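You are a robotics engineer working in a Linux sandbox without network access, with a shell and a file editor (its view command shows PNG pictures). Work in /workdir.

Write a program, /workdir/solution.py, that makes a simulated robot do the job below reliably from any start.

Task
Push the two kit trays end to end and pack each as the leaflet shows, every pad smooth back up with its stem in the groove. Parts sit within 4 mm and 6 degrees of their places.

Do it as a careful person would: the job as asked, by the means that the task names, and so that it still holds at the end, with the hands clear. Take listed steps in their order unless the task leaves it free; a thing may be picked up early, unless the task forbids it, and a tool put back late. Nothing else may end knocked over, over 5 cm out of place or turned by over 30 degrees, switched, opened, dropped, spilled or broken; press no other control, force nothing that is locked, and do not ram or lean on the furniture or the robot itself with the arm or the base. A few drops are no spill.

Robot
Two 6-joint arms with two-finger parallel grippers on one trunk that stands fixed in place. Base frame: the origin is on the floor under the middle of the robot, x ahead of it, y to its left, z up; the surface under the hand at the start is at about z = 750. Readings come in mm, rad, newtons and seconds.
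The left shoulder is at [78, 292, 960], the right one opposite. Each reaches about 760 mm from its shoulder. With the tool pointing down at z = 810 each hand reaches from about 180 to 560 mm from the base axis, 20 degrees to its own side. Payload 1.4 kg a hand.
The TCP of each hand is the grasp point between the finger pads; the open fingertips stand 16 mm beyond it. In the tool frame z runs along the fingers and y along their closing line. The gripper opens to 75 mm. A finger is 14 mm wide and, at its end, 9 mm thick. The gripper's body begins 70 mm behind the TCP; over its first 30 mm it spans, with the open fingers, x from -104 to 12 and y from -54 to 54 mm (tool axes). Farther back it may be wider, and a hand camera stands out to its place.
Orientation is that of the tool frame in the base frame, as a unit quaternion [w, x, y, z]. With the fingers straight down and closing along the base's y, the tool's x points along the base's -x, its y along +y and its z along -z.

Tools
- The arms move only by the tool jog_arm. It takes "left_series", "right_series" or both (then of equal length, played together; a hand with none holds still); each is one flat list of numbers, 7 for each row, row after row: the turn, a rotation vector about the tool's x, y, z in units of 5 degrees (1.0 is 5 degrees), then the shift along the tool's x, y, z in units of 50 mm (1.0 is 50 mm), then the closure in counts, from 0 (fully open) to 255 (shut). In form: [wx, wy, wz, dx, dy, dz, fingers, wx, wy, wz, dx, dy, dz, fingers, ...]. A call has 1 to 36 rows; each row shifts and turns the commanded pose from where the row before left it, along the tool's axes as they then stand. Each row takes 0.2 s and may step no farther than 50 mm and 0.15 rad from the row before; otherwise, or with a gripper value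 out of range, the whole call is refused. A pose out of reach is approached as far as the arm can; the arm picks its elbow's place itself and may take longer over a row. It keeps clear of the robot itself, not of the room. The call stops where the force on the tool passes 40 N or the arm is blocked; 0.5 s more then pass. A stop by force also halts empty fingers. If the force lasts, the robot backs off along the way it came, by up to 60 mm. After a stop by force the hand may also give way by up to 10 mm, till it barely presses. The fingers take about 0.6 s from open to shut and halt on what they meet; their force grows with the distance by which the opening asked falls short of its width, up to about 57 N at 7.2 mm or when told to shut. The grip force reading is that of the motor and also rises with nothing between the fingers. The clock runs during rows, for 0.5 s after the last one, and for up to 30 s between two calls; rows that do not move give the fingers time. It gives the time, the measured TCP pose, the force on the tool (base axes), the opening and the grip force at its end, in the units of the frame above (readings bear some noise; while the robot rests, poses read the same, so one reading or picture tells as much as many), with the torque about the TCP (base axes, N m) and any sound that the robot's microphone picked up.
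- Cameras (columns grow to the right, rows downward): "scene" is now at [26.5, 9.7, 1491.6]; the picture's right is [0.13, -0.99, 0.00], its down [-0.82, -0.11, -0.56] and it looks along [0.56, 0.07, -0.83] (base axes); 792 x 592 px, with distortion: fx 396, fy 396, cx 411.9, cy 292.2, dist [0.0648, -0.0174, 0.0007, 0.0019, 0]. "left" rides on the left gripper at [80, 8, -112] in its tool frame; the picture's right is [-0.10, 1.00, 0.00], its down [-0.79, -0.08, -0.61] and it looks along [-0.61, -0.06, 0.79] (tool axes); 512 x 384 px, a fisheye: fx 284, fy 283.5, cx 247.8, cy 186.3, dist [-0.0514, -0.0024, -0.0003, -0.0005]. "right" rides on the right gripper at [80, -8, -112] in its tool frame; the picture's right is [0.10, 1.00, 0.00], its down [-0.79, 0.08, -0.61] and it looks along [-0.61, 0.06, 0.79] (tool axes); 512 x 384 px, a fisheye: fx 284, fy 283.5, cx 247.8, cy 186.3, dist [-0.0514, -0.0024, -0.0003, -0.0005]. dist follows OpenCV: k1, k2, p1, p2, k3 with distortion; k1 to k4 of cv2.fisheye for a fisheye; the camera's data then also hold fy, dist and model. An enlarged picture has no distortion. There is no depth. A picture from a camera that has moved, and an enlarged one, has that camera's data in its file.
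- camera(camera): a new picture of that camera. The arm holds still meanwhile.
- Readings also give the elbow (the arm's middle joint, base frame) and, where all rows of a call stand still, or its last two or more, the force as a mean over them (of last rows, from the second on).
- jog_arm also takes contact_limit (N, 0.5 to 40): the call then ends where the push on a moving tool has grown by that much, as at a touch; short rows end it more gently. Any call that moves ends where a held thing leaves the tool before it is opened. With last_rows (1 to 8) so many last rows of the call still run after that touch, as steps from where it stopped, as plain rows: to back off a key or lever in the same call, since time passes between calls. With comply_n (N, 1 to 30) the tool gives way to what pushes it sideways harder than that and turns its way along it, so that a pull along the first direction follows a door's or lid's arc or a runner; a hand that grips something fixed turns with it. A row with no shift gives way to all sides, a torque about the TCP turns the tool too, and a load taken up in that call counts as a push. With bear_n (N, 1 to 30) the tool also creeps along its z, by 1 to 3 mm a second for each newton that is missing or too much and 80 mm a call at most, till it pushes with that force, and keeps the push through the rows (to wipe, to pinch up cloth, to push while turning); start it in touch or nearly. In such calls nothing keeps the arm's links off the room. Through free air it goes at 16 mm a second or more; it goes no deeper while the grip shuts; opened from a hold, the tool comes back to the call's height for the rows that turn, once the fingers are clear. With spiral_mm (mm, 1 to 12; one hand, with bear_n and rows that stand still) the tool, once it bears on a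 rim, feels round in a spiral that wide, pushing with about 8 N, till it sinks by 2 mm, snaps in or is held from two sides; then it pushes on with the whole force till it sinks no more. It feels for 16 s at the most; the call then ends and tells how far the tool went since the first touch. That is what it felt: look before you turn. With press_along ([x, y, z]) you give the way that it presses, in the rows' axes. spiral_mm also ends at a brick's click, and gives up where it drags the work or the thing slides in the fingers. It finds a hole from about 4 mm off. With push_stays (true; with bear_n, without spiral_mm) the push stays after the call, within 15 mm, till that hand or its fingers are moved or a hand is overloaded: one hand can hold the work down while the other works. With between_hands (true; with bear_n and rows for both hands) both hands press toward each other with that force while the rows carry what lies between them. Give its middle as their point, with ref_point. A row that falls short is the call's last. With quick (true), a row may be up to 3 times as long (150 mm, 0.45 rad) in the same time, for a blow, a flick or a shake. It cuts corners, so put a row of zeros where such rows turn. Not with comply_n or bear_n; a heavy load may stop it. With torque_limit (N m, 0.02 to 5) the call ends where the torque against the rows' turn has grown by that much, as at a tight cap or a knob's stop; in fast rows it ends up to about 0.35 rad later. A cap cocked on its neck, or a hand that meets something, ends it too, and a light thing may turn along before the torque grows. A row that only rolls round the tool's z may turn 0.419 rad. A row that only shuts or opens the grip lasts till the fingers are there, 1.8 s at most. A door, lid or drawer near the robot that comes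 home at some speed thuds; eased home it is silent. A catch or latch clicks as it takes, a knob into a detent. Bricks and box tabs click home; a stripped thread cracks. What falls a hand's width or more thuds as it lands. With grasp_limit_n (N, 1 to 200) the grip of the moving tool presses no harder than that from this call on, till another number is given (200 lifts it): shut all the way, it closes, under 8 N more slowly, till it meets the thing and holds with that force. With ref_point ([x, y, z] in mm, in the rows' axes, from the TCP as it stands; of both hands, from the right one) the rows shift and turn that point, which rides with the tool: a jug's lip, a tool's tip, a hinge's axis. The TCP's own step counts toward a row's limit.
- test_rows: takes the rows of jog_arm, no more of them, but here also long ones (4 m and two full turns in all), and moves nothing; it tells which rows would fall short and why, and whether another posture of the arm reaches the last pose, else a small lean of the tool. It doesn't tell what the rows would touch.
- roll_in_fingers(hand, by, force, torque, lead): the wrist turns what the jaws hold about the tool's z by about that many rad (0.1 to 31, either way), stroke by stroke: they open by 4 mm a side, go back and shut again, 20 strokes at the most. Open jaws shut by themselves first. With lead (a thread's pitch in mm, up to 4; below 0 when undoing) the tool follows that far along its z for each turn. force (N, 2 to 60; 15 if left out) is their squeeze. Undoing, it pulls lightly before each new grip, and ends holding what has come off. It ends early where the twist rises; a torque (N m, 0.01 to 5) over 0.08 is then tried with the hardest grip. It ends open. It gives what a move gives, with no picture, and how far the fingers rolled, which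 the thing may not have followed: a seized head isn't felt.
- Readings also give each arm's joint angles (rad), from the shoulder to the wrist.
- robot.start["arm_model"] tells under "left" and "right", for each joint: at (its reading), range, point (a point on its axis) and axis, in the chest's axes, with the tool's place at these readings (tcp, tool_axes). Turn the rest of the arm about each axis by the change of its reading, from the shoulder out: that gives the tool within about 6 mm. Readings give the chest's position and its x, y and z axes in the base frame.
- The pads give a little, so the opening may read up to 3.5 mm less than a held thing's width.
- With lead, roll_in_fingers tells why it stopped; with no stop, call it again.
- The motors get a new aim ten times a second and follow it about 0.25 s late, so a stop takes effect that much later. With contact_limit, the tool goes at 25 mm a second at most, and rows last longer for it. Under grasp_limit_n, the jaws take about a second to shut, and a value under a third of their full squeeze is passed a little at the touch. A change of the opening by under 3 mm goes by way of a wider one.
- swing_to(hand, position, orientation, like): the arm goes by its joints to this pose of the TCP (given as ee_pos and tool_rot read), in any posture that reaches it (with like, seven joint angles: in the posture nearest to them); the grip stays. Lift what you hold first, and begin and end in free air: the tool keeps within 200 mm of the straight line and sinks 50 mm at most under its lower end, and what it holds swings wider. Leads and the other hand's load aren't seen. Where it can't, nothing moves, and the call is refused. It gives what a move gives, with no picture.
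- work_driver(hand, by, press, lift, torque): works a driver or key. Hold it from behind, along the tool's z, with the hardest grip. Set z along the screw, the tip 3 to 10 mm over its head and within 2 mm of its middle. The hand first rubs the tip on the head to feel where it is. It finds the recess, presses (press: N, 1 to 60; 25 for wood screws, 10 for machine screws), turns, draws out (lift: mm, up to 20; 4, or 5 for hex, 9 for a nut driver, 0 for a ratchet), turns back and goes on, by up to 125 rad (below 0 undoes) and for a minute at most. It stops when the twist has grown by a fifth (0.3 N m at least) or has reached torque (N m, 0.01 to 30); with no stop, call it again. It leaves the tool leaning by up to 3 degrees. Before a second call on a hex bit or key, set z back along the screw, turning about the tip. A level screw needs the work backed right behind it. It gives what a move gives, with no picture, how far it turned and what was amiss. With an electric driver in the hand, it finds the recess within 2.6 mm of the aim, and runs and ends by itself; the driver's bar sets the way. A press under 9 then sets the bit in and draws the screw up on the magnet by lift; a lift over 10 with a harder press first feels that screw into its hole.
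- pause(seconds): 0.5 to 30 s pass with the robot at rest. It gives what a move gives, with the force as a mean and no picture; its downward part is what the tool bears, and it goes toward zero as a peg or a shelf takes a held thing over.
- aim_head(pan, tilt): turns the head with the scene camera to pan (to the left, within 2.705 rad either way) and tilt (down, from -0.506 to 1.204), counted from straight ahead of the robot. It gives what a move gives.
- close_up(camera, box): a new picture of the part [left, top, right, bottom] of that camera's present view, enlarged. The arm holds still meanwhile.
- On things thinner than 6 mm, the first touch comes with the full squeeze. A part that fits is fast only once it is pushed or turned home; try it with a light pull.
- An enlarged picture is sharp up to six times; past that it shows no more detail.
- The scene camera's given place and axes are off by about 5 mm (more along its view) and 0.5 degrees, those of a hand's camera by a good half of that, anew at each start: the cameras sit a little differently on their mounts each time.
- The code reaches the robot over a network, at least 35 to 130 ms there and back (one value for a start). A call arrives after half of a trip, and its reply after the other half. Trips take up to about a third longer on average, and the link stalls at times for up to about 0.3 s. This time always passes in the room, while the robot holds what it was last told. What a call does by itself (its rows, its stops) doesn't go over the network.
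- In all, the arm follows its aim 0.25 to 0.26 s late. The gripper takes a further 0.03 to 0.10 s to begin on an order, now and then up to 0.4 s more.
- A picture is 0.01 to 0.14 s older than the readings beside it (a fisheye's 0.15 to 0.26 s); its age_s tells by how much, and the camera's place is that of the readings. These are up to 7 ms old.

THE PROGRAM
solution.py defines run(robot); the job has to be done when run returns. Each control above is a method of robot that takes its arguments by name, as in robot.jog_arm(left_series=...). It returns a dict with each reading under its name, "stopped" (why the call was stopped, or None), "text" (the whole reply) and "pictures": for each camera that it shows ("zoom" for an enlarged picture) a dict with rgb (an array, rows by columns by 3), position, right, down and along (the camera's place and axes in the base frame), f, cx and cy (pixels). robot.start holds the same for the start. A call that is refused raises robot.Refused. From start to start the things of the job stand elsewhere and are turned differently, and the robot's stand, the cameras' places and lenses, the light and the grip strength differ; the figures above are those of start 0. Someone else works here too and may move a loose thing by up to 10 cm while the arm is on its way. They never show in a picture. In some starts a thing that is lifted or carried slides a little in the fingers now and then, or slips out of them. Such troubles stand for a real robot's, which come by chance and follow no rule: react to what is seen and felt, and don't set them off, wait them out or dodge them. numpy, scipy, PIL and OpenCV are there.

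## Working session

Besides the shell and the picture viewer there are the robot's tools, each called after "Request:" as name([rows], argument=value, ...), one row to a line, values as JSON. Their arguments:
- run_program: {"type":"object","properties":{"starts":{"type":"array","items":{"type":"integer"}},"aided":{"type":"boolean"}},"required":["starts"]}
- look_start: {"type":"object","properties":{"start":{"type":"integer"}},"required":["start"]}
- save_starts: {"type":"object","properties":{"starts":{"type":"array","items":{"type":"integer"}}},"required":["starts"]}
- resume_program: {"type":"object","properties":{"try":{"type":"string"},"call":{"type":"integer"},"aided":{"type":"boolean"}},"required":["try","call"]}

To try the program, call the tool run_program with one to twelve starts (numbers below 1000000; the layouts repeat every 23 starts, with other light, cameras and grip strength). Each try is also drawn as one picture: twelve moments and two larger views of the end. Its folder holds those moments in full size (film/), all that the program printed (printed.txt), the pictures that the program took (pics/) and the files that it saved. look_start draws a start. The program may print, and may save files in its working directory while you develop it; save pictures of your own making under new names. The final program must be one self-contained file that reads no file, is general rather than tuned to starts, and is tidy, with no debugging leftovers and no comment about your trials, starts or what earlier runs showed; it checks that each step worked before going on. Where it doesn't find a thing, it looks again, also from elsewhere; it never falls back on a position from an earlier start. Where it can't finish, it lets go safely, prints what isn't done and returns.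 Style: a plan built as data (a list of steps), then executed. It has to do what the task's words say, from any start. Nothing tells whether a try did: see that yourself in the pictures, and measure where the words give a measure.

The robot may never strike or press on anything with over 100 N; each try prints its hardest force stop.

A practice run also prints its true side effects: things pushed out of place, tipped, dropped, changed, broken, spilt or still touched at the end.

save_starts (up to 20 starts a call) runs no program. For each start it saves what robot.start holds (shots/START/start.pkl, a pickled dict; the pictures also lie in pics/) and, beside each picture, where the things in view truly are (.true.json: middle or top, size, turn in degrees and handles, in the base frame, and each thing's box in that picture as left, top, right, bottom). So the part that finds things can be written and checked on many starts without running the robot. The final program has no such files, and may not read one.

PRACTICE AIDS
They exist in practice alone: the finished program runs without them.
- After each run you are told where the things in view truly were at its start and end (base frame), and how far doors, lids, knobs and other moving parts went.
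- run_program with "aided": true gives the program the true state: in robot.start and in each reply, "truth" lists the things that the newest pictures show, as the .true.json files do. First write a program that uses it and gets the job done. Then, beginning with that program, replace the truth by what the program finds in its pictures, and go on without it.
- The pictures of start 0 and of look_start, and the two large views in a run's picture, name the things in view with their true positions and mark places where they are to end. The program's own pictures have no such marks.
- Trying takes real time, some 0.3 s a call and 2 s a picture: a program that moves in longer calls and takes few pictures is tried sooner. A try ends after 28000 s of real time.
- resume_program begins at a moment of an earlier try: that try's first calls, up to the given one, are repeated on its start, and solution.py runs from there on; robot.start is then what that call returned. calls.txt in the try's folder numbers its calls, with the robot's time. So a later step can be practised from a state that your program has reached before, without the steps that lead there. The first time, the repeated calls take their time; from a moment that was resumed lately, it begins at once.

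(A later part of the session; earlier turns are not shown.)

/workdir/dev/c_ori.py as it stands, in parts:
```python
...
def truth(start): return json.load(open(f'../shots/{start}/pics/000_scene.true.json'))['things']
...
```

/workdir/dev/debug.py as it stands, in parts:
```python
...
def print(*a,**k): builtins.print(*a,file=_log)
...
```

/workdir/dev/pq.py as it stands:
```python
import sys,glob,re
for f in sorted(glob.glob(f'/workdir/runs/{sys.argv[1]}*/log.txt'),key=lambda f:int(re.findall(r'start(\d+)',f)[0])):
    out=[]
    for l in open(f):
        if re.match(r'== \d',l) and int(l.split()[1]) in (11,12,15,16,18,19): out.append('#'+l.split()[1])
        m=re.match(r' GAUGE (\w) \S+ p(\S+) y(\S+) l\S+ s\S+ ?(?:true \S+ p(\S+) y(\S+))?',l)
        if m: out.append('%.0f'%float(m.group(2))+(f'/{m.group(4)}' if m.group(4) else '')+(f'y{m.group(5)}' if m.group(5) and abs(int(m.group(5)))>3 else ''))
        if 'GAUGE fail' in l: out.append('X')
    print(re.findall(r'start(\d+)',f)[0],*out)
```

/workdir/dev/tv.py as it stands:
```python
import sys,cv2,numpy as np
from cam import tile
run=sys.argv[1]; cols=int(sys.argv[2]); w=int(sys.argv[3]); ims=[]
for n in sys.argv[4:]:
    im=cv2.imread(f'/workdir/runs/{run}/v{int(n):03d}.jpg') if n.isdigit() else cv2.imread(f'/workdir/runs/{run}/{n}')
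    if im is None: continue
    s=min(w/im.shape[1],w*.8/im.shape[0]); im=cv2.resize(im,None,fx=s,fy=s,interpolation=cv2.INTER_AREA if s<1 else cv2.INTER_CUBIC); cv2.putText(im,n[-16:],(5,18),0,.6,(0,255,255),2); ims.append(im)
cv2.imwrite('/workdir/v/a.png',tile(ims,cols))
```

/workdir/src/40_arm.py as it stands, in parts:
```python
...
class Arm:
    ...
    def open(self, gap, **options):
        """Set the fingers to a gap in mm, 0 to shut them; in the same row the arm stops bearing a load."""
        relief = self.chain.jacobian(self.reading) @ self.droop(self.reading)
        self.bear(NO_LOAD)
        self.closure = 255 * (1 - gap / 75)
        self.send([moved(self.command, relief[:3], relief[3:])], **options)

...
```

```bash
cd /workdir; python dev/rel.py 077 pad | cut -c1-200; ls runs | tail -3; awk '/^== 8/,/^== 9/' runs/077_start41/log.txt | grep -v "^  v" | cut -c1-200 | tail -32
```

```text
35 #7l true 2,2,5 e15 y1 err -0.3,-1.9,-1.6 rot 0.0,3.0,0.1 > 2,2,0 e8 hand 0,0,1 > 2,2,0 e8 hand 0,0,0 > 2,2,0 e8 hand 0,0,0 > 2,2,0 e8 y1 seen 3,2,0,0,0,0
35 #8l true 1,0,4 e14 y0 err -0.5,-1.0,-1.4 rot -0.1,3.2,-0.1 > 0,0,0 e8 hand -1,1,0 > 0,0,0 e8 hand 0,0,0 > 0,0,0 e8 hand 0,0,0 > 0,0,0 e8 y0 seen 2,1,0,0,0,0
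36 #7l true 1,0,5 e13 y-1 err -0.2,0.3,-1.6 rot 0.1,2.8,-0.3 > 0,0,0 e8 hand 0,0,0 > 1,0,0 e8 hand 0,0,0 > 1,0,0 e8 hand 0,0,0 > 1,0,0 e8 y-1 seen 2,0,0,0,0,0
36 #8l true 2,0,3 e14 y0 err -1.0,0.1,-0.1 rot 0.1,3.4,0.2 > 2,0,0 e8 hand 0,0,-1 > 2,1,0 e8 hand 0,0,0 > 2,1,0 e8 hand 0,0,0 > 2,1,0 e8 y0 seen 2,0,0,0,0,0
38 #7l true 0,1,4 e15 y0 err 1.0,-1.3,-0.9 rot -0.2,3.1,0.0 > 0,1,0 e8 hand 0,0,0 > 0,1,0 e8 hand 0,-1,0 > 0,1,0 e8 hand 0,0,0 > 0,1,0 e8 y0 seen 1,1,0,0,0,0
38 #8l true 2,2,4 e12 y0 err -1.2,-0.7,-0.9 rot 0.3,3.2,0.1 > 2,2,0 e8 hand 0,-1,0 > 2,2,0 e8 hand -1,0,-1 > 2,2,0 e8 hand 1,-1,0 > 2,2,0 e8 y0 seen 0,1,0,0,0,1
39 #7l true 1,-2,8 e11 y-1 err 0.6,2.0,-2.7 rot -0.2,2.8,0.0 > 1,-1,4 e15 hand -2,1,-2 > 0,0,0 e8 hand 0,0,0 > 0,0,0 e8 hand 1,-1,0 > 0,0,0 e8 y-2 seen 2,0,0,0,0,-1
39 #8l true 1,0,6 e14 y-1 err -1.2,0.3,-2.0 rot -0.0,3.4,-0.0 > 2,0,0 e8 hand 1,1,0 > 1,0,0 e8 hand -1,0,-3 > 1,0,0 e8 hand 0,0,0 > 1,0,0 e8 y0 seen 3,1,-1,0,0,0
40 #7l true 0,1,5 e12 y0 err -0.1,-0.0,-1.3 rot -0.1,3.3,0.2 > -1,1,0 e8 hand -1,0,-1 > -1,1,0 e8 hand -1,-1,0 > -1,1,0 e8 hand 0,0,0 > -1,1,0 e8 y0 seen 3,0,2,0,0,0
40 #8l true 2,1,4 e14 y0 err -0.9,-0.6,0.2 rot -0.0,3.5,0.1 > 2,1,0 e8 hand 0,0,0 > 2,1,0 e8 hand 0,-1,-1 > 2,1,0 e8 hand 0,0,0 > 2,1,0 e8 y0 seen 2,0,0,0,0,0
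41 #7l true 2,-2,6 e13 y0 err -1.4,1.2,-1.8 rot -0.4,3.2,-0.0 > 0,-2,3 e15 hand 0,0,-2 > 0,-1,4 e15 hand 0,0,0 > 0,-1,4 e15 hand 0,0,0 > 0,0,4 e15 hand 0,0,0 > 0,0,4 e17 hand 0,0,0 > 1,1,1 e10 hand 0,
41 #8l true 2,2,7 e15 y0 err -0.1,-1.8,-3.7 rot -0.3,3.2,0.0 > 2,2,4 e15 hand 0,1,1 > 1,3,4 e15 hand 0,0,0 > 1,3,4 e15 hand 0,0,0 > 1,3,4 e15 y-2 seen -2,-3,0,0,0,-2
43 #7l true -1,1,4 e14 y0 err 0.4,-0.8,-1.7 rot 0.2,3.5,-0.0 > -1,1,0 e8 hand 0,0,0 > 0,1,0 e8 hand 0,0,0 > 0,1,0 e8 hand 0,0,0 > 0,1,0 e8 y0 seen 0,1,0,0,0,0
43 #8l true 1,-2,8 e16 y-1 err 0.2,1.0,-0.7 rot -0.5,3.0,0.1 > 0,-1,5 e18 hand -1,0,-3 > 0,0,0 e8 hand 0,0,0 > 0,0,0 e8 hand -1,1,-2 > 0,0,0 e8 y-2 seen 2,0,0,0,0,-1
44 #7l true 0,1,5 e13 y-1 err 0.7,-0.8,-1.5 rot 0.2,3.3,0.0 > 0,1,0 e8 hand 0,0,0 > 0,1,0 e8 hand 0,0,0 > 0,1,0 e8 hand 1,-1,0 > 0,1,0 e8 y-1 seen 2,0,0,0,0,0
44 #8l true 1,-1,7 e14 y0 err -0.1,0.4,-2.3 rot -0.2,2.9,-0.0 > 1,-1,3 e15 hand -1,0,-3 > 1,-1,4 e15 hand 0,0,0 > 1,-1,0 e8 hand 0,0,0 > 1,-1,0 e8 hand 1,-1,0 > 1,-1,0 e8 hand 0,0,1 > 1,-1,0 e8 y0 see
45 #7l true 1,-1,6 e13 y0 err -0.8,0.2,-1.7 rot 0.1,3.4,0.1 > 1,-1,0 e8 hand 0,0,1 > 1,-1,0 e8 hand 0,0,0 > 1,-1,0 e8 hand 0,0,0 > 1,-1,0 e8 y0 seen 2,-1,0,0,1,0
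45 #8l true 0,-1,7 e12 y0 err -0.2,0.3,-2.9 rot -0.1,3.3,-0.2 > 0,0,0 e8 hand -1,-1,1 > 0,0,0 e8 hand 0,0,0 > 0,0,0 e8 hand 1,0,0 > 0,0,0 e8 y0 seen 1,0,0,0,0,0
46 #7l true 2,-1,7 e14 y0 err -0.2,0.5,-2.6 rot -0.4,3.0,0.0 > 2,-1,4 e15 hand 0,1,-2 > 2,0,0 e8 hand 0,-1,0 > 2,0,0 e8 hand 1,0,0 > 2,0,0 e8 y-1 seen 2,0,0,0,0,-2
46 #8l true 2,0,5 e13 y0 err -0.1,-0.0,-2.1 rot -0.2,3.0,0.1 > 2,0,0 e8 hand 0,0,0 > 2,0,0 e8 hand 0,0,0 > 2,0,0 e8 hand 0,0,0 > 2,0,0 e8 y0 seen 2,0,0,1,0,0
49 #7l true 2,1,4 e15 y1 err -0.5,-2.1,-0.9 rot -0.2,3.1,0.0 > 2,1,0 e8 hand 0,1,0 > 2,1,0 e8 hand 1,-1,0 > 2,0,0 e8 hand 0,-1,1 > 2,-1,0 e8 y0 seen 0,0,0,0,0,0
49 #8l true 2,0,4 e11 y0 err -1.6,-1.0,-1.2 rot -0.1,3.4,-0.2 > 1,-1,0 e8 hand 0,0,0 > 1,-1,0 e8 hand 0,0,0 > 1,-1,0 e8 hand 0,1,0 > 1,-1,0 e8 y0 seen 2,-1,0,0,0,0
077_start45
077_start46
077_start49
== 8 pack a pad into the right tray call 417 t 501 real 1185 ROW [-2.5 -0.4 -0.3]
 pick pad 1 left room 24 at [569.9, 419.9, 784.2, 0.3, -0.8, -2.0] grip [-65.9, 0.0, 19.6, 0.0, -35.0, 0.0]
  settle l x1 [-0.1, 0.0, -0.5, 0.1, -0.1, -0.1]
  settle l x1 [-0.3, 0.3, -0.1, 0.1, -0.0, -0.2]
  open 0: gap 7.7 force 49.8 hand moved [1.6, 0.8, 0.2, 0.1, 0.0, 0.4]
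  lifted gap 7.7 F [-0.4  0.1 -1.9] lead [  6.  -13.3 -12.5  13.    8.8   6.3] bias [ 1.8 -0.6 -4.   3.6  2.3  3.8] band [ 4.6 12.4  9.6  7.6  5.4  5.6]
    belief pad true [ -3. -28. 146.] belief err [ 0.5 -4.3 -5.7] yaw -92.0 tilt 7 z [134. 158.]
  settle l x2 [1.4, -0.3, 0.1, -0.1, -0.1, 0.2]
    belief pad true [  1. -28. 127.] belief err [-0.6 -3.4 -4.7] yaw -90.0 tilt 6 z [116. 137.]
  settle l x1 [-0.0, -0.6, 0.3, 0.0, -0.1, -0.0]
  settle l x2 [-0.1, 0.1, -0.6, 0.0, -0.0, 0.1]
  press l x2 [0.7, -1.0, 1.1, -0.4, -0.2, 0.1] F [ 1.8 -2.7  0.5]
  press l x1 [0.3, -0.2, -0.1, -0.0, -0.0, 0.1] F [ 1.9 -6.   0.8]
  press l x3 [0.5, 0.2, 0.5, -0.2, 0.0, -0.0] F [-0.2 -0.7  1.4]
  press l x3 [1.2, 0.3, 0.4, -0.3, 0.1, 0.0] F [-2.3  3.5 -1.6]
  release at [2.6, -0.0, 2.6, -0.3, 3.2, 0.0] F [-2.3  3.5 -1.6]
    before pad true [  6. -26. 106.] belief err [-0.1 -1.8 -3.7] yaw -90.0 tilt 3 z [ 99. 114.]
    after pad true [  6. -26. 103.] belief err [-3.  -1.8 -4. ] yaw -90.0 tilt 3 z [ 95. 110.]
  open 12: gap 12.6 force 0.1 hand moved [-0.2, 0.7, 0.6, 0.0, 0.0, 0.3]
    after pad true [  5. -25. 103.] belief err [-2.  -2.8 -4. ] yaw -92.0 tilt 3 z [ 95. 110.]
  open 0: gap 0.0 force 38.6 hand moved [-0.1, -0.2, 0.2, -0.0, 0.0, -0.0]
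    after pad true [  5. -25. 103.] belief err [-2.  -2.8 -4. ] yaw -92.0 tilt 3 z [ 95. 110.]
  open 13: gap 12.6 force 0.1 hand moved [0.0, 0.0, 0.0, 0.0, -0.0, 0.0]
 MISFIT pad 0.82 [-2.5, -2.9, -0.3, -0.2, 0.5, -2.4] true 1,3,4 e15 y-2
 PACKED pad 1 off [-2.5, -2.9, -0.3, -0.2, 0.5, -2.4] tray [432.5, -86.2, 749.9, 0.2, 0.1, -0.9]
    packed pad true [  5. -25. 103.] belief err [-4.5 -5.2 -4.2] yaw -92.0 tilt 3 z [ 95. 110.]
== 9 pack a pouch into the left tray call 460 t 549 real 1283 ROW [-2.6 -0.6 -0.1]
```

```bash
cd /workdir; python dev/pq.py 077 | cut -c1-330
```

```text
35 #11 15/15 #12 10/11 #11 36/34 8/10 11/12 #12 21/23 6/8 12/13 #18 11/12 #19 11/13
36 #11 17/19 #12 14/15 #11 24/24 5/5 #12 14/16 #18 4/5y4 9/9 #19 14/16
38 #11 14/15 #12 17/18 #11 28/34 11/13 #12 24/25 9/10 12/13 #18 12/13 #19 12/13
39 #11 23/24 6/5 6/7 #12 12/13 #11 7/7 #12 22/24 10/10 12/13 #18 7/7 8/8 12/13 #19 12/13
40 #11 23/24 10/9 15/15 #12 14/16 #11 28/29 9/9 11/11 #12 35/36 6/9 10/11 #18 11/11 #19 9/11
41 #11 21/20 7/7 11/10 #12 17/19 #11 17/17 #12 34/36 9/11 12/14 #18 26/26 10/8 10/10 #19 14/15
42
43 #11 22/24y-5 9/10 10/11 #12 23/23 9/10 16/17 #11 16/17 #12 28/29 9/10 15/16 #18 16/17 8/7 17/17 6/5 7/7 8/7 12/12 #19 15/16 9/9 16/16 7/8 14/15
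44 #11 12/14 #12 19/20 12/12 #11 13/14 #12 32/31 10/11 14/15 #18 11/14 #19 14/15
45 #11 23/21 10/9 #12 19/20 7/8 10/11
46 #11 15/15 #12 24/25y-4 12/14 #11 15/16 #12 18/18 #18 15/16 11/11 #19 18/18 13/14
49 #11 17/17 #12 16/17 #11 26/26 2/4 31/30 8/8 13/14 #12 30/30 17/17 #18 14/14 #19 16/17 13/14
```

```bash
cd /workdir; awk '/^== 8/,/^== 9/' runs/077_start41/log.txt | grep "^  v" | cut -c1-120; python dev/sum.py 077 full 2>/dev/null | grep -A12 "^start41\|41" | head -30 | cut -c1-200
```

```text
  v144 l pad 1: True 0.92 L354 d=[-2.9, 1.6, -0.9, 0.4, 0.2, 0.0]
  v145 l pad 1: True 0.87 L276 d=[-1.0, -2.4, 0.6, -0.0, 0.1, -0.2]
  v146 l pad 1: True 0.74/0.67 L264 d=[-0.4, -1.1, -1.1, -0.1, 0.7, -1.2]
  v146 l tray 1: True 0.77/0.78 L612 d=[0.8, 0.6, 7.5, -0.5, -0.3, 1.0]
  v147 s pad 1: None 0.00 L0 d=[0.0, 0.0, 0.0, 0.0, 0.0, 0.0]
  v147 s tray 1: True 0.33/0.86 L204 d=[-0.1, -0.1, 0.1, 0.0, 0.0, 0.0]
  v148 l pad 1: True 0.71/0.69 L258 d=[-0.6, 0.3, 0.4, 0.1, -0.1, 0.2]
  v148 l tray 1: True 0.67/0.73 L640 d=[1.7, 1.2, 0.6, -0.2, 0.1, 0.3]
  v149 s pad 1: None 0.00 L0 d=[0.0, 0.0, 0.0, 0.0, 0.0, 0.0]
  v149 s tray 1: True 0.41/0.83 L184 d=[-0.1, -0.1, 0.1, 0.0, 0.0, 0.0]
  v150 l tray 1: True 0.63/0.74 L648 d=[-0.4, 3.9, 3.9, -0.2, 0.6, 1.0]
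  v151 l pad 1: True 0.89 L171 d=[-2.5, -2.9, -0.3, -0.1, 0.5, -2.4]
  v152 s tray 1: True 0.36/0.94 L492 d=[0.1, -0.1, -0.0, -0.0, 0.0, 0.0]
  v152 s tray 2: False 0.21/0.61 L176 d=[0.8, -2.0, 0.3, 0.2, 0.4, 0.9]
  v152 s pad 1: None 0.00 L0 d=[0.0, 0.0, 0.0, 0.0, 0.0, 0.0]
41 n10 pos -1,1,0 y-1 e95|lin -1,2,0 y0 e16|pad 0,1,0 y0 e8|pou -1,0,2 y0 e41|cab 2,-3,0 y2 e34|pos 1,2,0 y0 e95|lin 0,2,0 y0 e17|pad 0,3,4 y0 e15|pou 0,1,0 y0 e46|cab 1,1,0 y0 e33 long 13:104
     13 was stopped (stopped in row 1 (left hand): the h; 13 cable 1 is not properly between the fingers (15 
42 n0  long
     3 was stopped (stopped in row 10 (left hand): the ; 3 tray 1 is not where it was x2; 3 post 1 does not go down into its place x2
43 n10 pos -1,0,0 y-1 e95|lin 0,-5,0 y0 e17|pad 0,1,0 y0 e8|pou 0,-1,2 y0 e43|cab 0,0,1 y1 e34|pos 2,3,0 y0 e95|lin -1,-2,0 y0 e17|pad 0,-1,0 y-1 e8|pou 1,0,0 y1 e46|cab 2,0,0 y0 e33 long 18:86
     13 cable 1 is not where it was
44 n10 pos -1,0,0 y-1 e95|lin 1,0,0 y0 e17|pad 0,1,0 y-1 e8|pou 0,0,2 y0 e45|cab 0,0,0 y2 e33|pos 1,0,0 y0 e95|lin 0,-4,0 y0 e17|pad 1,-1,0 y0 e8|pou 1,-2,0 y1 e46|cab 0,0,0 y3 e34 long 2:100 9:110
45 n9 pos 2,0,0 y0 e95|lin 1,0,0 y1 e17|pad 0,2,0 y1 e8|pou 0,2,-2 y0 e67|cab 0,-2,1 y5 e35|pos -1,1,0 y0 e95|lin 1,0,0 y1 e17|pad 0,0,0 y0 e8|pou 1,-2,2 y2 e42 long
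     14 did not get to its place x5
46 n10 pos 1,-1,0 y0 e95|lin 0,2,0 y0 e17|pad 1,0,0 y0 e8|pou 1,-1,2 y0 e42|cab 1,1,0 y2 e33|pos 2,-2,0 y-1 e95|lin 0,-1,0 y0 e17|pad 2,2,0 y0 e8|pou 0,-1,0 y-1 e45|cab 2,0,1 y-1 e34 long 2:96
     4 can't reach there
49 n10 pos 2,-1,0 y0 e95|lin -2,2,0 y0 e17|pad 1,0,0 y0 e8|pou 1,-1,2 y0 e45|cab 1,1,1 y0 e34|pos 1,3,0 y-1 e95|lin 0,0,0 y0 e16|pad -1,0,0 y1 e8|pou 0,1,0 y1 e45|cab 1,0,1 y0 e34 long 6:98
     9 pouch 2 is not properly between the fingers (5 m
```

```bash
cd /workdir; python dev/tv.py 077_start41 2 620 148 150 151 152; ls -la runs/077_start41/end_R.jpg; sed -n 1,112p src/50_sight.py | head -75
```

```text
-rw-r--r-- 1 agent agent 99603 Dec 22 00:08 runs/077_start41/end_R.jpg

# ---------------------------------------------------------------- finding things

Kind = collections.namedtuple("Kind", "name shape heights spread region headings")
ANY_WAY = np.arange(-90, 90, 5)
KINDS = {kind.name: kind for kind in (
    Kind("tray", TRAY, [TABLE], sigmas((20, 20, 0.3), (0.1, 0.1, 4)), ((260, 560), (-400, 320)), ANY_WAY),
    Kind("post", POST, [800.5], sigmas((20, 20, 1), (0.5, 3, 3)), ((480, 660), (-320, 280)), np.arange(-9, 10, 3)),
    Kind("pad", PAD, [784], sigmas((20, 20, 0.5), (0.4, 0.4, 4)), ((280, 640), (180, 560)), np.arange(-45, 46, 5)),
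    Kind("link", LINK, [756], sigmas((20, 20, 0.4), (0.5, 1, 4)), ((240, 660), (-620, -260)), ANY_WAY),
    Kind("cable", CABLE, [756], sigmas((20, 20, 0.5), (2, 1, 4)), ((240, 660), (-620, -260)), np.arange(0, 360, 5)),
    Kind("pouch", POUCH, [756], sigmas((20, 20, 0.5), (3, 1, 4)), ((440, 680), (-620, -260)), np.arange(-108, -71, 3)))}


def fallen(kind, point):
    """How a part may lie that slipped out of the fingers over a point: on the table, a board or the trays."""
    heights = [800.5, 795] if kind.name == "post" else [TABLE + 3, TABLE + 30, TABLE + 102]
    headings = np.arange(-30, 31, 4) if kind.name == "post" else np.union1d(kind.headings, ANY_WAY)
    return Kind(kind.name, kind.shape, heights, sigmas((20, 20, 5), 4), point[:2, None] + (-150, 150), headings)


class Sight:
    """Takes pictures and keeps the world's beliefs up to date."""

    def __init__(self, robot, world, arms):
        self.robot, self.world = robot, world
        self.lenses = {arm: View(robot.start["pictures"][arm.side], arm) for arm in arms}
        self.lenses[None] = View(robot.start["pictures"]["scene"])

    def turn_head(self, pan):
        self.robot.aim_head(pan=pan, tilt=1.0)
        self.lenses[None] = View(self.robot.camera(camera="scene")["pictures"]["scene"])

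    def picture(self, arm, points):
        """A picture of these points from an arm's camera, or from the head's; None if they are out of view."""
        lens, camera = self.lenses[arm], arm.side if arm else "scene"
        seen = carry(inverse(self.world.eye(lens)), points)
        pixels = lens.pixels(seen[seen[:, 2] > 10])
        if not len(pixels):
            return None
        pad = max(12.0, (lens.size[0] / 6 - np.ptp(pixels, axis=0).max()) / 2)
        low, high = np.maximum(pixels.min(0) - pad, 0), np.minimum(pixels.max(0) + pad, lens.size - 1)
        if (high - low).min() < 20:
            return None
        if (high - low).max() > (0.4 if arm else 0.8) * lens.size[0]:
            view = View(self.robot.camera(camera=camera)["pictures"][camera], arm)
        else:
            box = [int(edge) for edge in (*low, *high)]
            view = View(self.robot.close_up(camera=camera, box=box)["pictures"]["zoom"], arm)
        if arm:
            arm.reading = view.given @ inverse(arm.mount)
        return view

    def look(self, arm, *things):
        """Look at things; tells for each whether it is where it was believed to be, or None if hidden."""
        view = self.picture(arm, np.vstack([carry(self.world.place(thing), thing.shape.points) for thing in things]))
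        return [view and self.world.observe(view, thing) for thing in things]

    def candidates(self, kind, arm, count):
        """Poses, best first, at which something of a kind is seen."""
        world, shape, margin = self.world, kind.shape, np.abs(kind.shape.points[:, :2]).max() / 2
        view = self.picture(arm, block(*np.add(kind.region, (-margin, margin)),
                                       (TABLE, max(kind.heights) + shape.points[:, 2].max())))
        if view is None:
            return []
        eye, others, found = world.eye(view), world.around(view, None), []
        for height in kind.heights:
            for frame, score in search(view, eye, shape, pose((0, 0, height)), kind.region, kind.headings, 2 * count + 5):
                fit = register(view, shape, inverse(eye) @ frame, np.diag(sigmas(3, (1, 1, 3)) ** 2), others)
                if fit.share > shape.share - 0.1 and fit.length > 2 * shape.length - 30:
                    found.append((score + fit.share, frame))
        return [frame for _, frame in sorted(found, key=lambda each: -each[0])]

    def admit(self, thing, frame, kind, arm):
        """Check a candidate in a close picture, either way round, and take it on if it holds."""
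```

View /workdir/v/a.png

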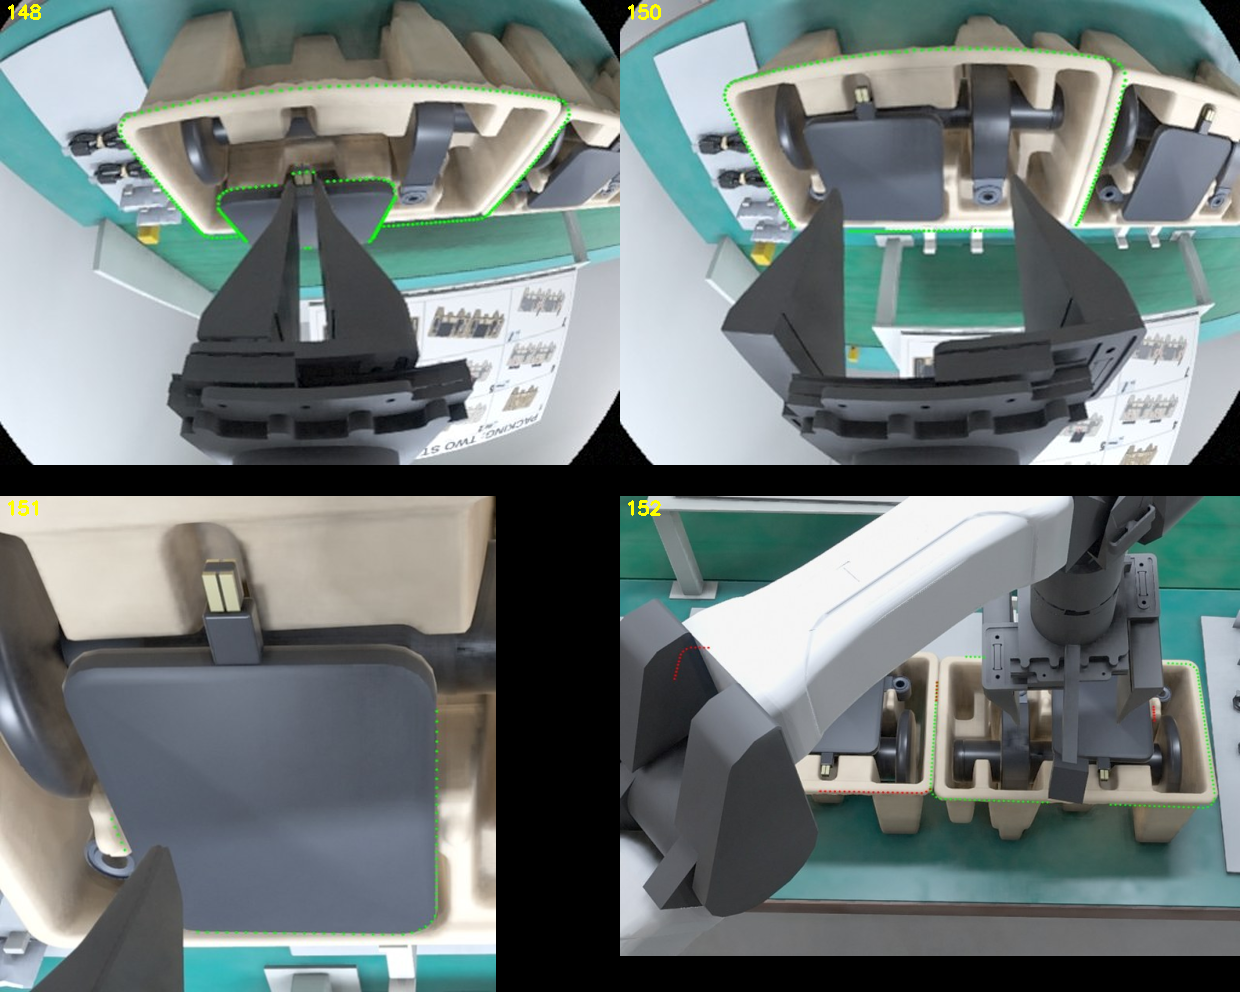

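```bash
cd /workdir; awk '/^== 14/,/^== 15/' runs/077_start45/log.txt | cut -c1-170 | head -24; awk '/^== 3/,/^== 4/' runs/077_start42/log.txt | cut -c1-170 | head -48
```

```text
== 14 pack a cable into the right tray call 591 t 769 real 1573 ROW [-0.3 -0.1 -0.3]
 pick cable 2 right room 28 at [537.4, -496.1, 756.0, 0.2, -0.1, -89.8] grip [-1.9, 0.5, 19.8, 0.0, -20.0, 0.0]
  v191 r cable 2: True 0.83 L312 d=[0.2, -1.4, 0.4, -0.5, -0.2, -0.3]
  v192 r cable 2: True 0.73 L308 d=[0.2, -0.8, 0.5, 0.1, 0.1, -0.0]
  settle r x3 [-1.6, 0.2, -2.9, 0.1, 0.5, 0.1]
  settle r x5 [-2.6, 3.4, 5.7, 0.8, 0.8, 0.5]
pack a cable into the right tray: the right hand did not get to its place
  v193 s tray 2: True 0.93 L752 d=[0.0, -0.0, -0.0, -0.0, 0.0, 0.0]
  v193 s tray 1: True 0.94 L752 d=[0.0, -0.0, -0.0, -0.0, 0.0, -0.0]
  v194 s cable 2: True 0.60/0.70 L282 d=[0.2, -0.4, -0.0, -0.0, 0.1, -0.0]
 pick cable 2 right room 34 at [536.5, -496.1, 756.3, -0.1, 0.1, -90.1] grip [-3.4, 0.5, 19.9, 0.0, -25.0, 0.0]
  v195 r cable 2: True 0.79 L308 d=[-0.1, -0.5, 0.1, -0.0, -0.1, -0.1]
  v196 r cable 2: True 0.74 L302 d=[-0.0, -0.7, -0.2, -0.0, 0.0, -0.0]
  settle r x1 [-0.2, 1.9, 0.5, -0.1, 0.2, -0.0]
  settle r x5 [-0.0, 3.7, 5.0, 0.5, 0.1, 0.4]
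pack a cable into the right tray: the right hand did not get to its place
  v197 s tray 2: True 0.91 L752 d=[0.0, -0.0, -0.0, -0.0, 0.0, 0.0]
  v197 s tray 1: True 0.95 L752 d=[0.0, -0.0, -0.0, -0.0, 0.0, -0.0]
  v198 s cable 2: True 0.67 L282 d=[0.0, -0.1, -0.0, -0.0, 0.0, -0.0]
 pick cable 2 right room 19 at [536.3, -496.1, 756.3, -0.2, 0.1, -90.2] grip [-0.4, 0.5, 19.7, 0.0, -15.0, 0.0]
  v199 r cable 2: True 0.85 L312 d=[-0.5, -0.2, -0.1, -0.2, -0.0, 0.0]
  v200 r cable 2: True 0.83 L310 d=[0.5, -0.9, 0.6, 0.1, 0.1, -0.0]
  settle r x1 [0.5, 0.4, -0.4, -0.3, -0.1, 0.1]
  settle r x5 [-0.3, 2.6, 5.7, 0.3, 0.2, 0.4]
== 3 pack a post into the left tray call 118 t 137 real 383 ROW [1.9 0.3 0.4]
 pick post 1 left room 32 at [609.4, 160.0, 800.0, -0.1, 2.3, 0.9] grip [-3.8, 44.9, 38.9, 0.0, -38.0, 0.0]
  v61 l post 1: True 0.71 L846 d=[-0.7, 1.7, 1.5, 0.1, -0.1, -0.2]
  v62 l post 1: True 0.77 L810 d=[-0.6, 0.2, 0.6, -0.0, -0.0, -0.0]
  settle l x1 [-0.5, -1.6, -0.2, -0.2, 0.1, 0.1]
  settle l x2 [-0.3, -0.1, -0.5, -0.0, -0.0, -0.1]
  open 0: gap 24.5 force 55.9 hand moved [0.4, -0.4, 0.0, -0.0, 0.0, 0.1]
  lifted gap 24.5 F [-2.3 -0.1 -5.3] lead [ -0.5 -14.3 -10.3  10.7   5.5  -0.9] bias [ 2.1 -1.6 -1.5  0.5  3.5  3.1] band [ 3.1 12.2  8.3  8.8  5.9  5. ]
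  STOPPED stopped in row 10 (left hand): the held thing left the tool; the commanded pose is now the measured one
  REPLY 128 stopped in row 10 (left hand) the held thing left the tool; the commanded pose is now the measured one
pack a post into the left tray: the left arm was stopped (stopped in row 10 (left hand): the held thing left the tool; the commanded pose is now the measured one)
  MOVED call 130 kit post [618. 149. 804.] -> [612. 171. 796.] yaw 0.0 tilt 90 z [729.0, 863.0]
  v63 s tray 2: True 0.93 L752 d=[0.0, -0.0, -0.0, 0.0, -0.0, 0.0]
  v63 s tray 1: True 0.90 L752 d=[-0.0, -0.0, -0.0, -0.0, 0.0, 0.0]
  v64 s post 2: True 0.83 L876 d=[0.1, 0.1, -0.1, -0.0, 0.0, 0.0]
  v66 admit post 1 True [606.1, 182.3, 800.1, 0.1, 0.1, 1.5]
  v67 s pad 1: True 0.86 L384 d=[0.1, 0.0, -0.1, -0.0, -0.0, -0.0]
  v67 s pad 2: True 0.85 L387 d=[0.1, 0.0, -0.1, -0.0, 0.0, -0.0]
  v68 s link 1: True 0.97 L274 d=[0.1, -0.0, -0.1, 0.1, -0.1, 0.0]
  v68 s link 2: True 0.99 L274 d=[0.0, 0.0, -0.0, 0.1, -0.1, 0.0]
  v69 s cable 1: True 0.77 L298 d=[-0.0, -0.0, 0.0, 0.1, -0.0, 0.0]
  v69 s cable 2: True 0.70 L290 d=[-0.0, 0.0, 0.0, 0.2, -0.0, -0.0]
  v70 s pouch 1: True 0.99 L86 d=[-0.0, 0.2, -0.0, 0.4, 0.0, -0.0]
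  v70 s pouch 2: True 0.99 L86 d=[-0.1, 0.1, 0.0, 0.3, 0.0, -0.0]
 pick post 1 left room 27 at [606.2, 182.3, 800.1, 0.1, 0.1, 1.5] grip [-3.8, 44.9, 38.9, 0.0, -38.0, 0.0]
  v71 l post 1: True 0.61/0.62 L837 d=[-1.8, -2.2, 1.4, -0.4, 1.0, -0.7]
  v72 l post 1: True 0.67 L843 d=[-0.4, 1.8, 0.3, 0.2, 0.9, 0.0]
  settle l x1 [0.7, -0.1, -0.8, 0.2, 0.1, -0.4]
  settle l x1 [0.2, -1.2, 0.1, -0.0, 0.3, -0.1]
  open 0: gap 24.5 force 55.6 hand moved [0.6, 0.4, 0.3, 0.0, -0.1, 0.3]
  lifted gap 24.5 F [-1.6  0.6 -6.1] lead [ -2.  -41.9  14.3   0.4  -1.9   1.3] bias [  1.7 -20.3  19.5  -8.6  -0.9   5.5] band [ 4.2 14.   7.4  8.8  6.4  4.7]
  v73 l post 1: True 0.87 L627 d=[-1.7, 0.3, 1.2, -0.1, 1.2, 0.3]
  v73 l tray 1: True 1.00 L168 d=[3.1, -3.0, 5.4, -0.5, -0.4, 0.1]
  v74 s tray 1: True 0.87 L376 d=[-0.1, -0.0, -0.0, 0.0, 0.0, 0.0]
    belief post true [ -3.9   3.1 178. ] belief err [1.4 1.3 0.8] yaw 0.0 tilt 90 z [109. 246.]
  settle l x1 [0.2, 1.5, 0.8, -0.0, 0.2, -0.1]
  v75 l post 1: True 0.88 L642 d=[0.2, 0.0, -0.1, 0.1, -0.9, -0.0]
  v75 l tray 1: None 1.00 L84 d=[0.2, -0.6, -0.9, 0.1, -0.1, 0.0]
  v76 s tray 1: True 0.95 L460 d=[-0.1, -0.0, -0.0, 0.0, 0.0, 0.0]
    belief post true [ -2.9   3.1 154. ] belief err [1.  0.7 1.2] yaw 0.0 tilt 90 z [ 85. 223.]
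  settle l x3 [1.1, 0.4, 1.0, -0.0, -0.2, 0.1]
  settle l x1 [-0.5, -0.8, 0.2, -0.2, -0.1, 0.0]
  settle l x5 [25.0, -4.1, 22.3, -1.7, -7.7, 0.8]
  settle l x1 [1.9, -0.9, -0.3, -0.2, -0.2, -0.1]
  MOVED call 163 kit tray [431. 141. 801.] -> [469. 137. 803.] yaw -88.0 tilt 1 z [750.0, 857.0]
  v77 l post 1: True 0.87 L642 d=[-0.2, 0.0, -0.1, 0.1, 0.2, 0.0]
  v77 l tray 1: None 1.00 L60 d=[0.5, -4.5, -1.1, -0.4, -0.1, 0.0]
  v78 s tray 1: False 0.06/0.13 L444 d=[0.9, 0.4, 0.8, -0.5, 0.0, 0.3]
```

```bash
cd /workdir; python dev/tv.py 077_start45 2 620 191 192 194 >/dev/null; cp v/a.png v/b.png; python dev/tv.py 077_start42 3 410 61 62 66 71 72 75; python - <<E
from PIL import Image
a=Image.open('/workdir/v/a.png');b=Image.open('/workdir/v/b.png');print(a.size,b.size)
E
```

```text
(1230, 616) (1240, 992)[ WARN:0@0.022] global loadsave.cpp:275 findDecoder imread_('/workdir/runs/077_start42/v066.jpg'): can't open/read file: check file path/integrity
```

View /workdir/v/b.png

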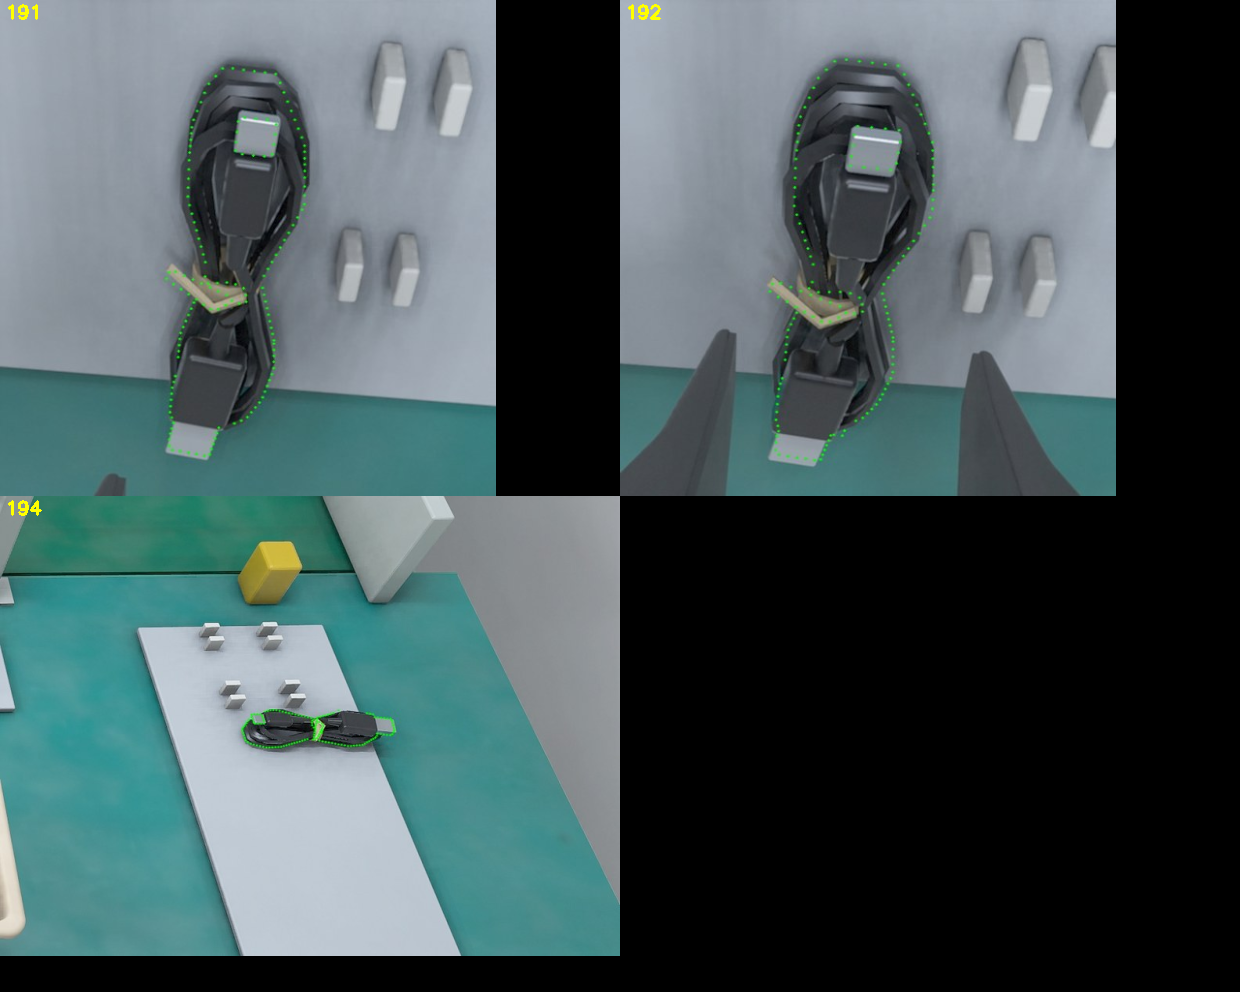

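View /workdir/v/a.png

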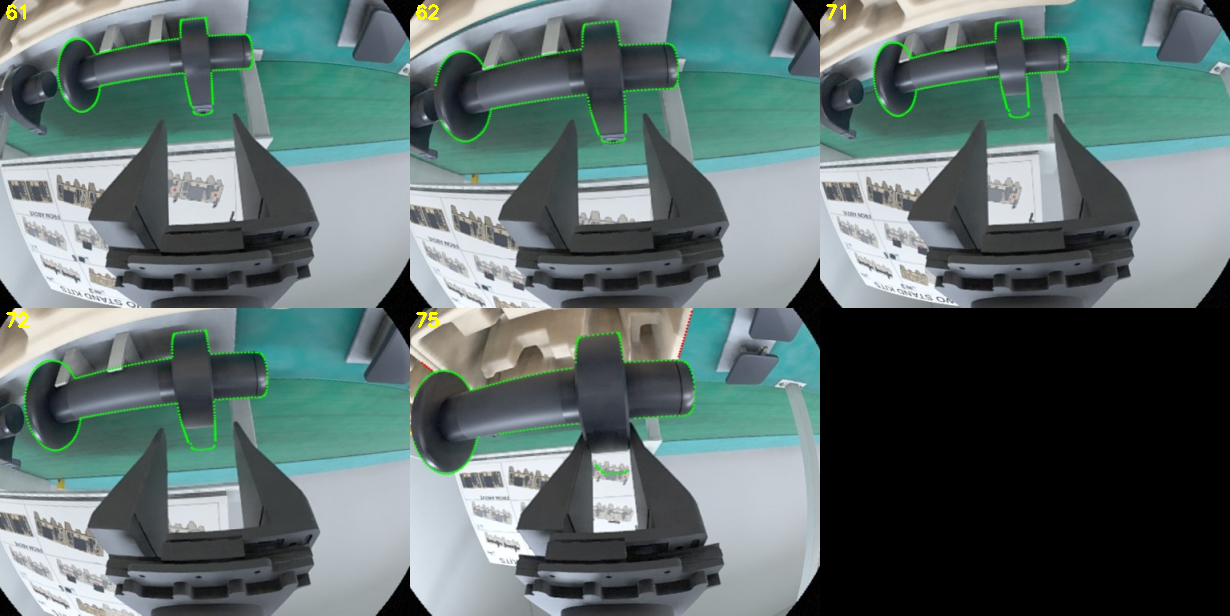

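```bash
cd /workdir; sed -n 75,112p src/50_sight.py; grep -n "telltale" -B3 -A12 src/30_vision.py | head -70; grep -n "def observe" -A48 src/30_vision.py
```

```text
        """Check a candidate in a close picture, either way round, and take it on if it holds."""
        world, shape, spread = self.world, kind.shape, kind.spread
        for other in world.things:
            if other.shape is thing.shape and other is not thing and np.linalg.norm((world.place(other) - frame)[:3, 3]) < 20:
                return False
        view = self.picture(arm, carry(frame, shape.points * 1.15))
        if view is None:
            return False
        eye, others, fits = world.eye(view), world.around(view, thing), []
        for turn in (0, 180):
            start = inverse(eye) @ frame @ about("z", turn)
            fit = register(view, shape, start, np.diag(np.clip(spread, sigmas(2, 1), sigmas(4, 3)) ** 2), others)
            fits.append((fit.share + facing(view, shape, fit.pose), turn, fit))
        _, turn, fit = max(fits, key=lambda each: each[0])
        if fit.share < shape.share or fit.length < shape.length:
            return False
        world.put(thing, frame @ about("z", turn), spread)
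        world.learn(view, thing, fit)
        return True

    def find(self, things, kind, arm=None):
        """Search for things that lie as a kind tells; returns those that were not found."""
        missing = list(things)
        for thing in things:
            self.world.drop(thing)
        for frame in self.candidates(kind, arm, len(things)):
            if missing and self.admit(missing[0], frame, kind, arm):
                missing.pop(0)
        return missing


def facing(view, shape, relative):
    """How much better a shape's telltale points show its tone than they would were it turned round."""
    if shape.telltale is None:
        return 0
    here, opposite = (sample(view.tone(shape.tone), view.pixels(carry(relative @ about("z", turn), shape.telltale))[None]).mean()
                      for turn in (0, 180))
    return 3 * (here - opposite) / (abs(here) + abs(opposite) + 10)
357:    def observe(self, view, thing):
358-        """Find a thing in a picture and learn from it: True, False if it isn't there, None if it is hidden."""
359-        fit = self.match(view, thing)
360-        if fit.length < thing.shape.length * (0.6 if fit.share > 0.9 else 1):
361-            return None
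362-        if fit.share < thing.shape.share + 0.15:
363-            fit = max(fit, self.match(view, thing, 2.0), key=lambda each: each.share)
364-        if fit.share < thing.shape.share:
365-            return False
366-        self.learn(view, thing, fit)
367-        return True
368-
369-    def learn(self, view, thing, fit):
370-        soften = np.linalg.inv(np.eye(6) + fit.information @ np.diag(sigmas(0.15, 0.08) ** 2))
371-        information, pull, before = soften @ fit.information, soften @ fit.pull, self.mean.copy()
372-        for _ in range(3):
373-            here, jacobian = self.sensitivity(view, thing, fit.pose)
374-            shared = self.cov @ jacobian.T
375-            gain = shared @ np.linalg.inv(np.eye(6) + information @ jacobian @ shared)
376-            self.mean = before + gain @ (pull - information @ (here + jacobian @ (before - self.mean)))
377-        self.cov -= gain @ information @ shared.T
378-        self.cov = (self.cov + self.cov.T) / 2
379-
```

```bash
cd /workdir; grep -l "held thing left" runs/0[4-7]*/log.txt | while read f; do echo -n "$(dirname $f | cut -d/ -f2) "; awk '/^== /{s=$2" "$5} /STOPPED.*held thing/{printf "%s; ", s}' $f; grep -c "FAILED" $f; done; ls -d runs/0[4-7]*/ | wc -l; grep -n "def tone" -A22 src/30_vision.py
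```

```text
045_start1 1 41; 1
048_start11 4 post; 5 link; 2
048_start22 12 cable; 7
059_start10 12 right; 12 right; 2
059_start18 3 post; 13 cable; 0
059_start3 13 cable; 2
059_start6 12 right; 1
063_start11 14 cable; 0
063_start19 13 cable; 1
063_start21 17 right; 0
063_start22 5 link; 1
072_start25 12 right; 0
072_start26 3 post; 1
077_start41 13 cable; 0
077_start42 3 post; 1
92
39:    def tone(self, name):
40-        """A grey picture in which things of that colour stand out bright."""
41-        if name not in self.tones:
42-            red, green, blue = cv2.split(cv2.GaussianBlur(self.rgb.astype(np.float32), (0, 0), 0.6))
43-            colour = np.maximum(np.maximum(green - red, red - blue), 0)
44-            self.tones[name] = {"dark": lambda: -(green + 1.5 * colour),
45-                                "steel": lambda: -(green + 1.5 * colour - 5 * np.clip(blue - green, -8, 8) + 40),
46-                                "pulp": lambda: red + np.maximum(red - blue, 0),
47-                                "grey": lambda: green - np.minimum(1.5 * colour, green)}[name]()
48-        return self.tones[name]
49-
50-    def slope(self, name, blur):
51-        """The tone's gradient, scaled so that any clear edge has about length 1."""
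52-        if (name, blur) not in self.slopes:
53-            tone = cv2.GaussianBlur(self.tone(name), (0, 0), blur)
54-            slope = np.dstack([cv2.Sobel(tone, -1, 1, 0), cv2.Sobel(tone, -1, 0, 1)]) * blur / 8
55-            floor = 0.04 * (np.abs(tone) + 30)
56-            self.slopes[name, blur] = slope / (np.linalg.norm(slope, axis=2) + floor)[..., None]
57-        return self.slopes[name, blur]
58-
59-
60-def sample(image, pixels):
61-    pixels = pixels.astype(np.float32)
```

```bash
cd /workdir; for r in 048_start11 059_start18 072_start26; do echo $r; grep -A14 "STOPPED.*held thing" runs/$r/log.txt | grep -v "^  v\|REPLY" | head -7 | cut -c1-170; grep "FAILED\|^pack a post" runs/$r/log.txt | cut -c1-120; done; grep -h "STOPPED.*held thing" runs/0[5-7]*/log.txt | cut -c1-40 | sort | uniq -c; n=$(grep -n "^12[6-9] " runs/077_start42/moves.txt | cut -c1-150); echo "$n"; python - <<E
import json
for l in open('/workdir/runs/077_start42/truth.jsonl'):
    d=json.loads(l)
    if d[0] in (121,130,140,143):print(d[0],[t for t in d[2] if 'post' in t[0] or 'rest' in t[0] or 'crad' in t[0]])
E
```

```text
048_start11
  STOPPED stopped in row 13 (right hand): the held thing left the tool; the commanded pose is now the measured one
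pack a post into the right tray: the right arm was stopped (stopped in row 13 (right hand): the held thing left the tool; the commanded pose is now the measured one)
  open 6: gap 5.9 force 0.1 hand moved [2.4, 0.8, 0.4, 0.0, -0.1, -0.1]
  MOVED call 144 kit tray [ 376. -165.  801.] -> [ 352. -168.  801.] yaw -88.0 tilt 0 z [750.0, 853.0]
  MOVED call 144 kit post [ 568. -246.  804.] -> [ 467. -185.  800.] yaw -177.0 tilt 92 z [738.0, 863.0]
VISION missed 1 post head
VISION missed 1 post hand
pack a post into the right tray: the right arm was stopped (stopped in row 13 (right hand): the held thing left the tool
pack a post into the right tray: the right arm can't reach there
pack a post into the right tray: the right arm can't reach there
pack a post into the right tray: the right arm can't reach there
FAILED pack a post into the right tray
FAILED pack a link into the left tray
059_start18
  STOPPED stopped in row 2 (left hand): the held thing left the tool; the commanded pose is now the measured one
pack a post into the left tray: the left arm was stopped (stopped in row 2 (left hand): the held thing left the tool; the commanded pose is now the measured one)
  MOVED call 141 kit post [618. 199. 804.] -> [618. 206. 804.] yaw 0.0 tilt 90 z [755.0, 853.0]
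--
  STOPPED stopped in row 11 (right hand): the held thing left the tool; the commanded pose is now the measured one
pack a cable into the left tray: the right arm was stopped (stopped in row 11 (right hand): the held thing left the tool; the commanded pose is now the measured one)
  MOVED call 905 kit cable bundle [ 474. -305.  764.] -> [ 469. -371.  763.] yaw -90.0 tilt 7 z [749.0, 776.0]
pack a post into the left tray: the left arm was stopped (stopped in row 2 (left hand): the held thing left the tool; th
072_start26
  STOPPED stopped in row 11 (left hand): the held thing left the tool; the commanded pose is now the measured one
pack a post into the left tray: the left arm was stopped (stopped in row 11 (left hand): the held thing left the tool; the commanded pose is now the measured one)
  MOVED call 165 kit post [618.  50. 804.] -> [619.  78. 804.] yaw 25.0 tilt 92 z [751.0, 856.0]
VISION wrong post 1 4 27
pack a post into the left tray: the left arm was stopped (stopped in row 11 (left hand): the held thing left the tool; t
FAILED pack a pouch into the left tray
      1   STOPPED stopped in row 1 (left hand): 
      2   STOPPED stopped in row 1 (right hand):
      2   STOPPED stopped in row 10 (left hand):
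      1   STOPPED stopped in row 11 (left hand):
      1   STOPPED stopped in row 11 (right hand)
      1   STOPPED stopped in row 2 (left hand): 
      2   STOPPED stopped in row 2 (right hand):
      1   STOPPED stopped in row 4 (left hand): 
      2   STOPPED stopped in row 4 (right hand):
      1   STOPPED stopped in row 6 (right hand):
56:126 t146.3 l rows 2 q [0.22, 0.81, 0.0, 1.31, 0.37, 1.7, 0.21] p [611.4, 192.7, 846.1] gap 24.5 F [-5.3, 1.0, -0.9] 
57:127 t147.8 l rows 4 q [0.21, 0.78, 0.0, 1.27, 0.44, 1.7, 0.2] p [612.1, 194.6, 869.3] gap 24.5 F [-2.3, -0.1, -5.3] 
58:128 t150.2 l rows 14 q [0.28, 0.35, 0.0, 1.5, 0.53, 1.75, 0.27] p [541.8, 180.3, 996.1] gap 0.0 F [-3.3, 0.4, -1.5] 
59:129 t155.4 l rows 23 q [-1.05, 0.04, 0.0, 1.68, 1.14, 1.54, -0.17] p [210.1, 567.0, 1004.4] gap 0.0 F [-0.8, -3.1, -1.5] 
130 [['kit post', [612.0, 171.0, 796.0], 0.0, 90, [729.0, 863.0]], ['kit post', [618.0, -95.0, 804.0], 0.0, 90, [753.0, 854.0]], ['pad rest', [494.0, 426.0, 767.0], -81.0, 0, [750.0, 784.0]]]
140 [['kit post', [612.0, 171.0, 796.0], 0.0, 90, [729.0, 863.0]], ['kit post', [618.0, -95.0, 804.0], 0.0, 90, [753.0, 854.0]], ['post rest', [608.0, 25.0, 775.0], -90.0, 0, [750.0, 800.0]], ['pad rest', [494.0, 426.0, 767.0], -81.0, 0, [750.0, 784.0]]]
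```

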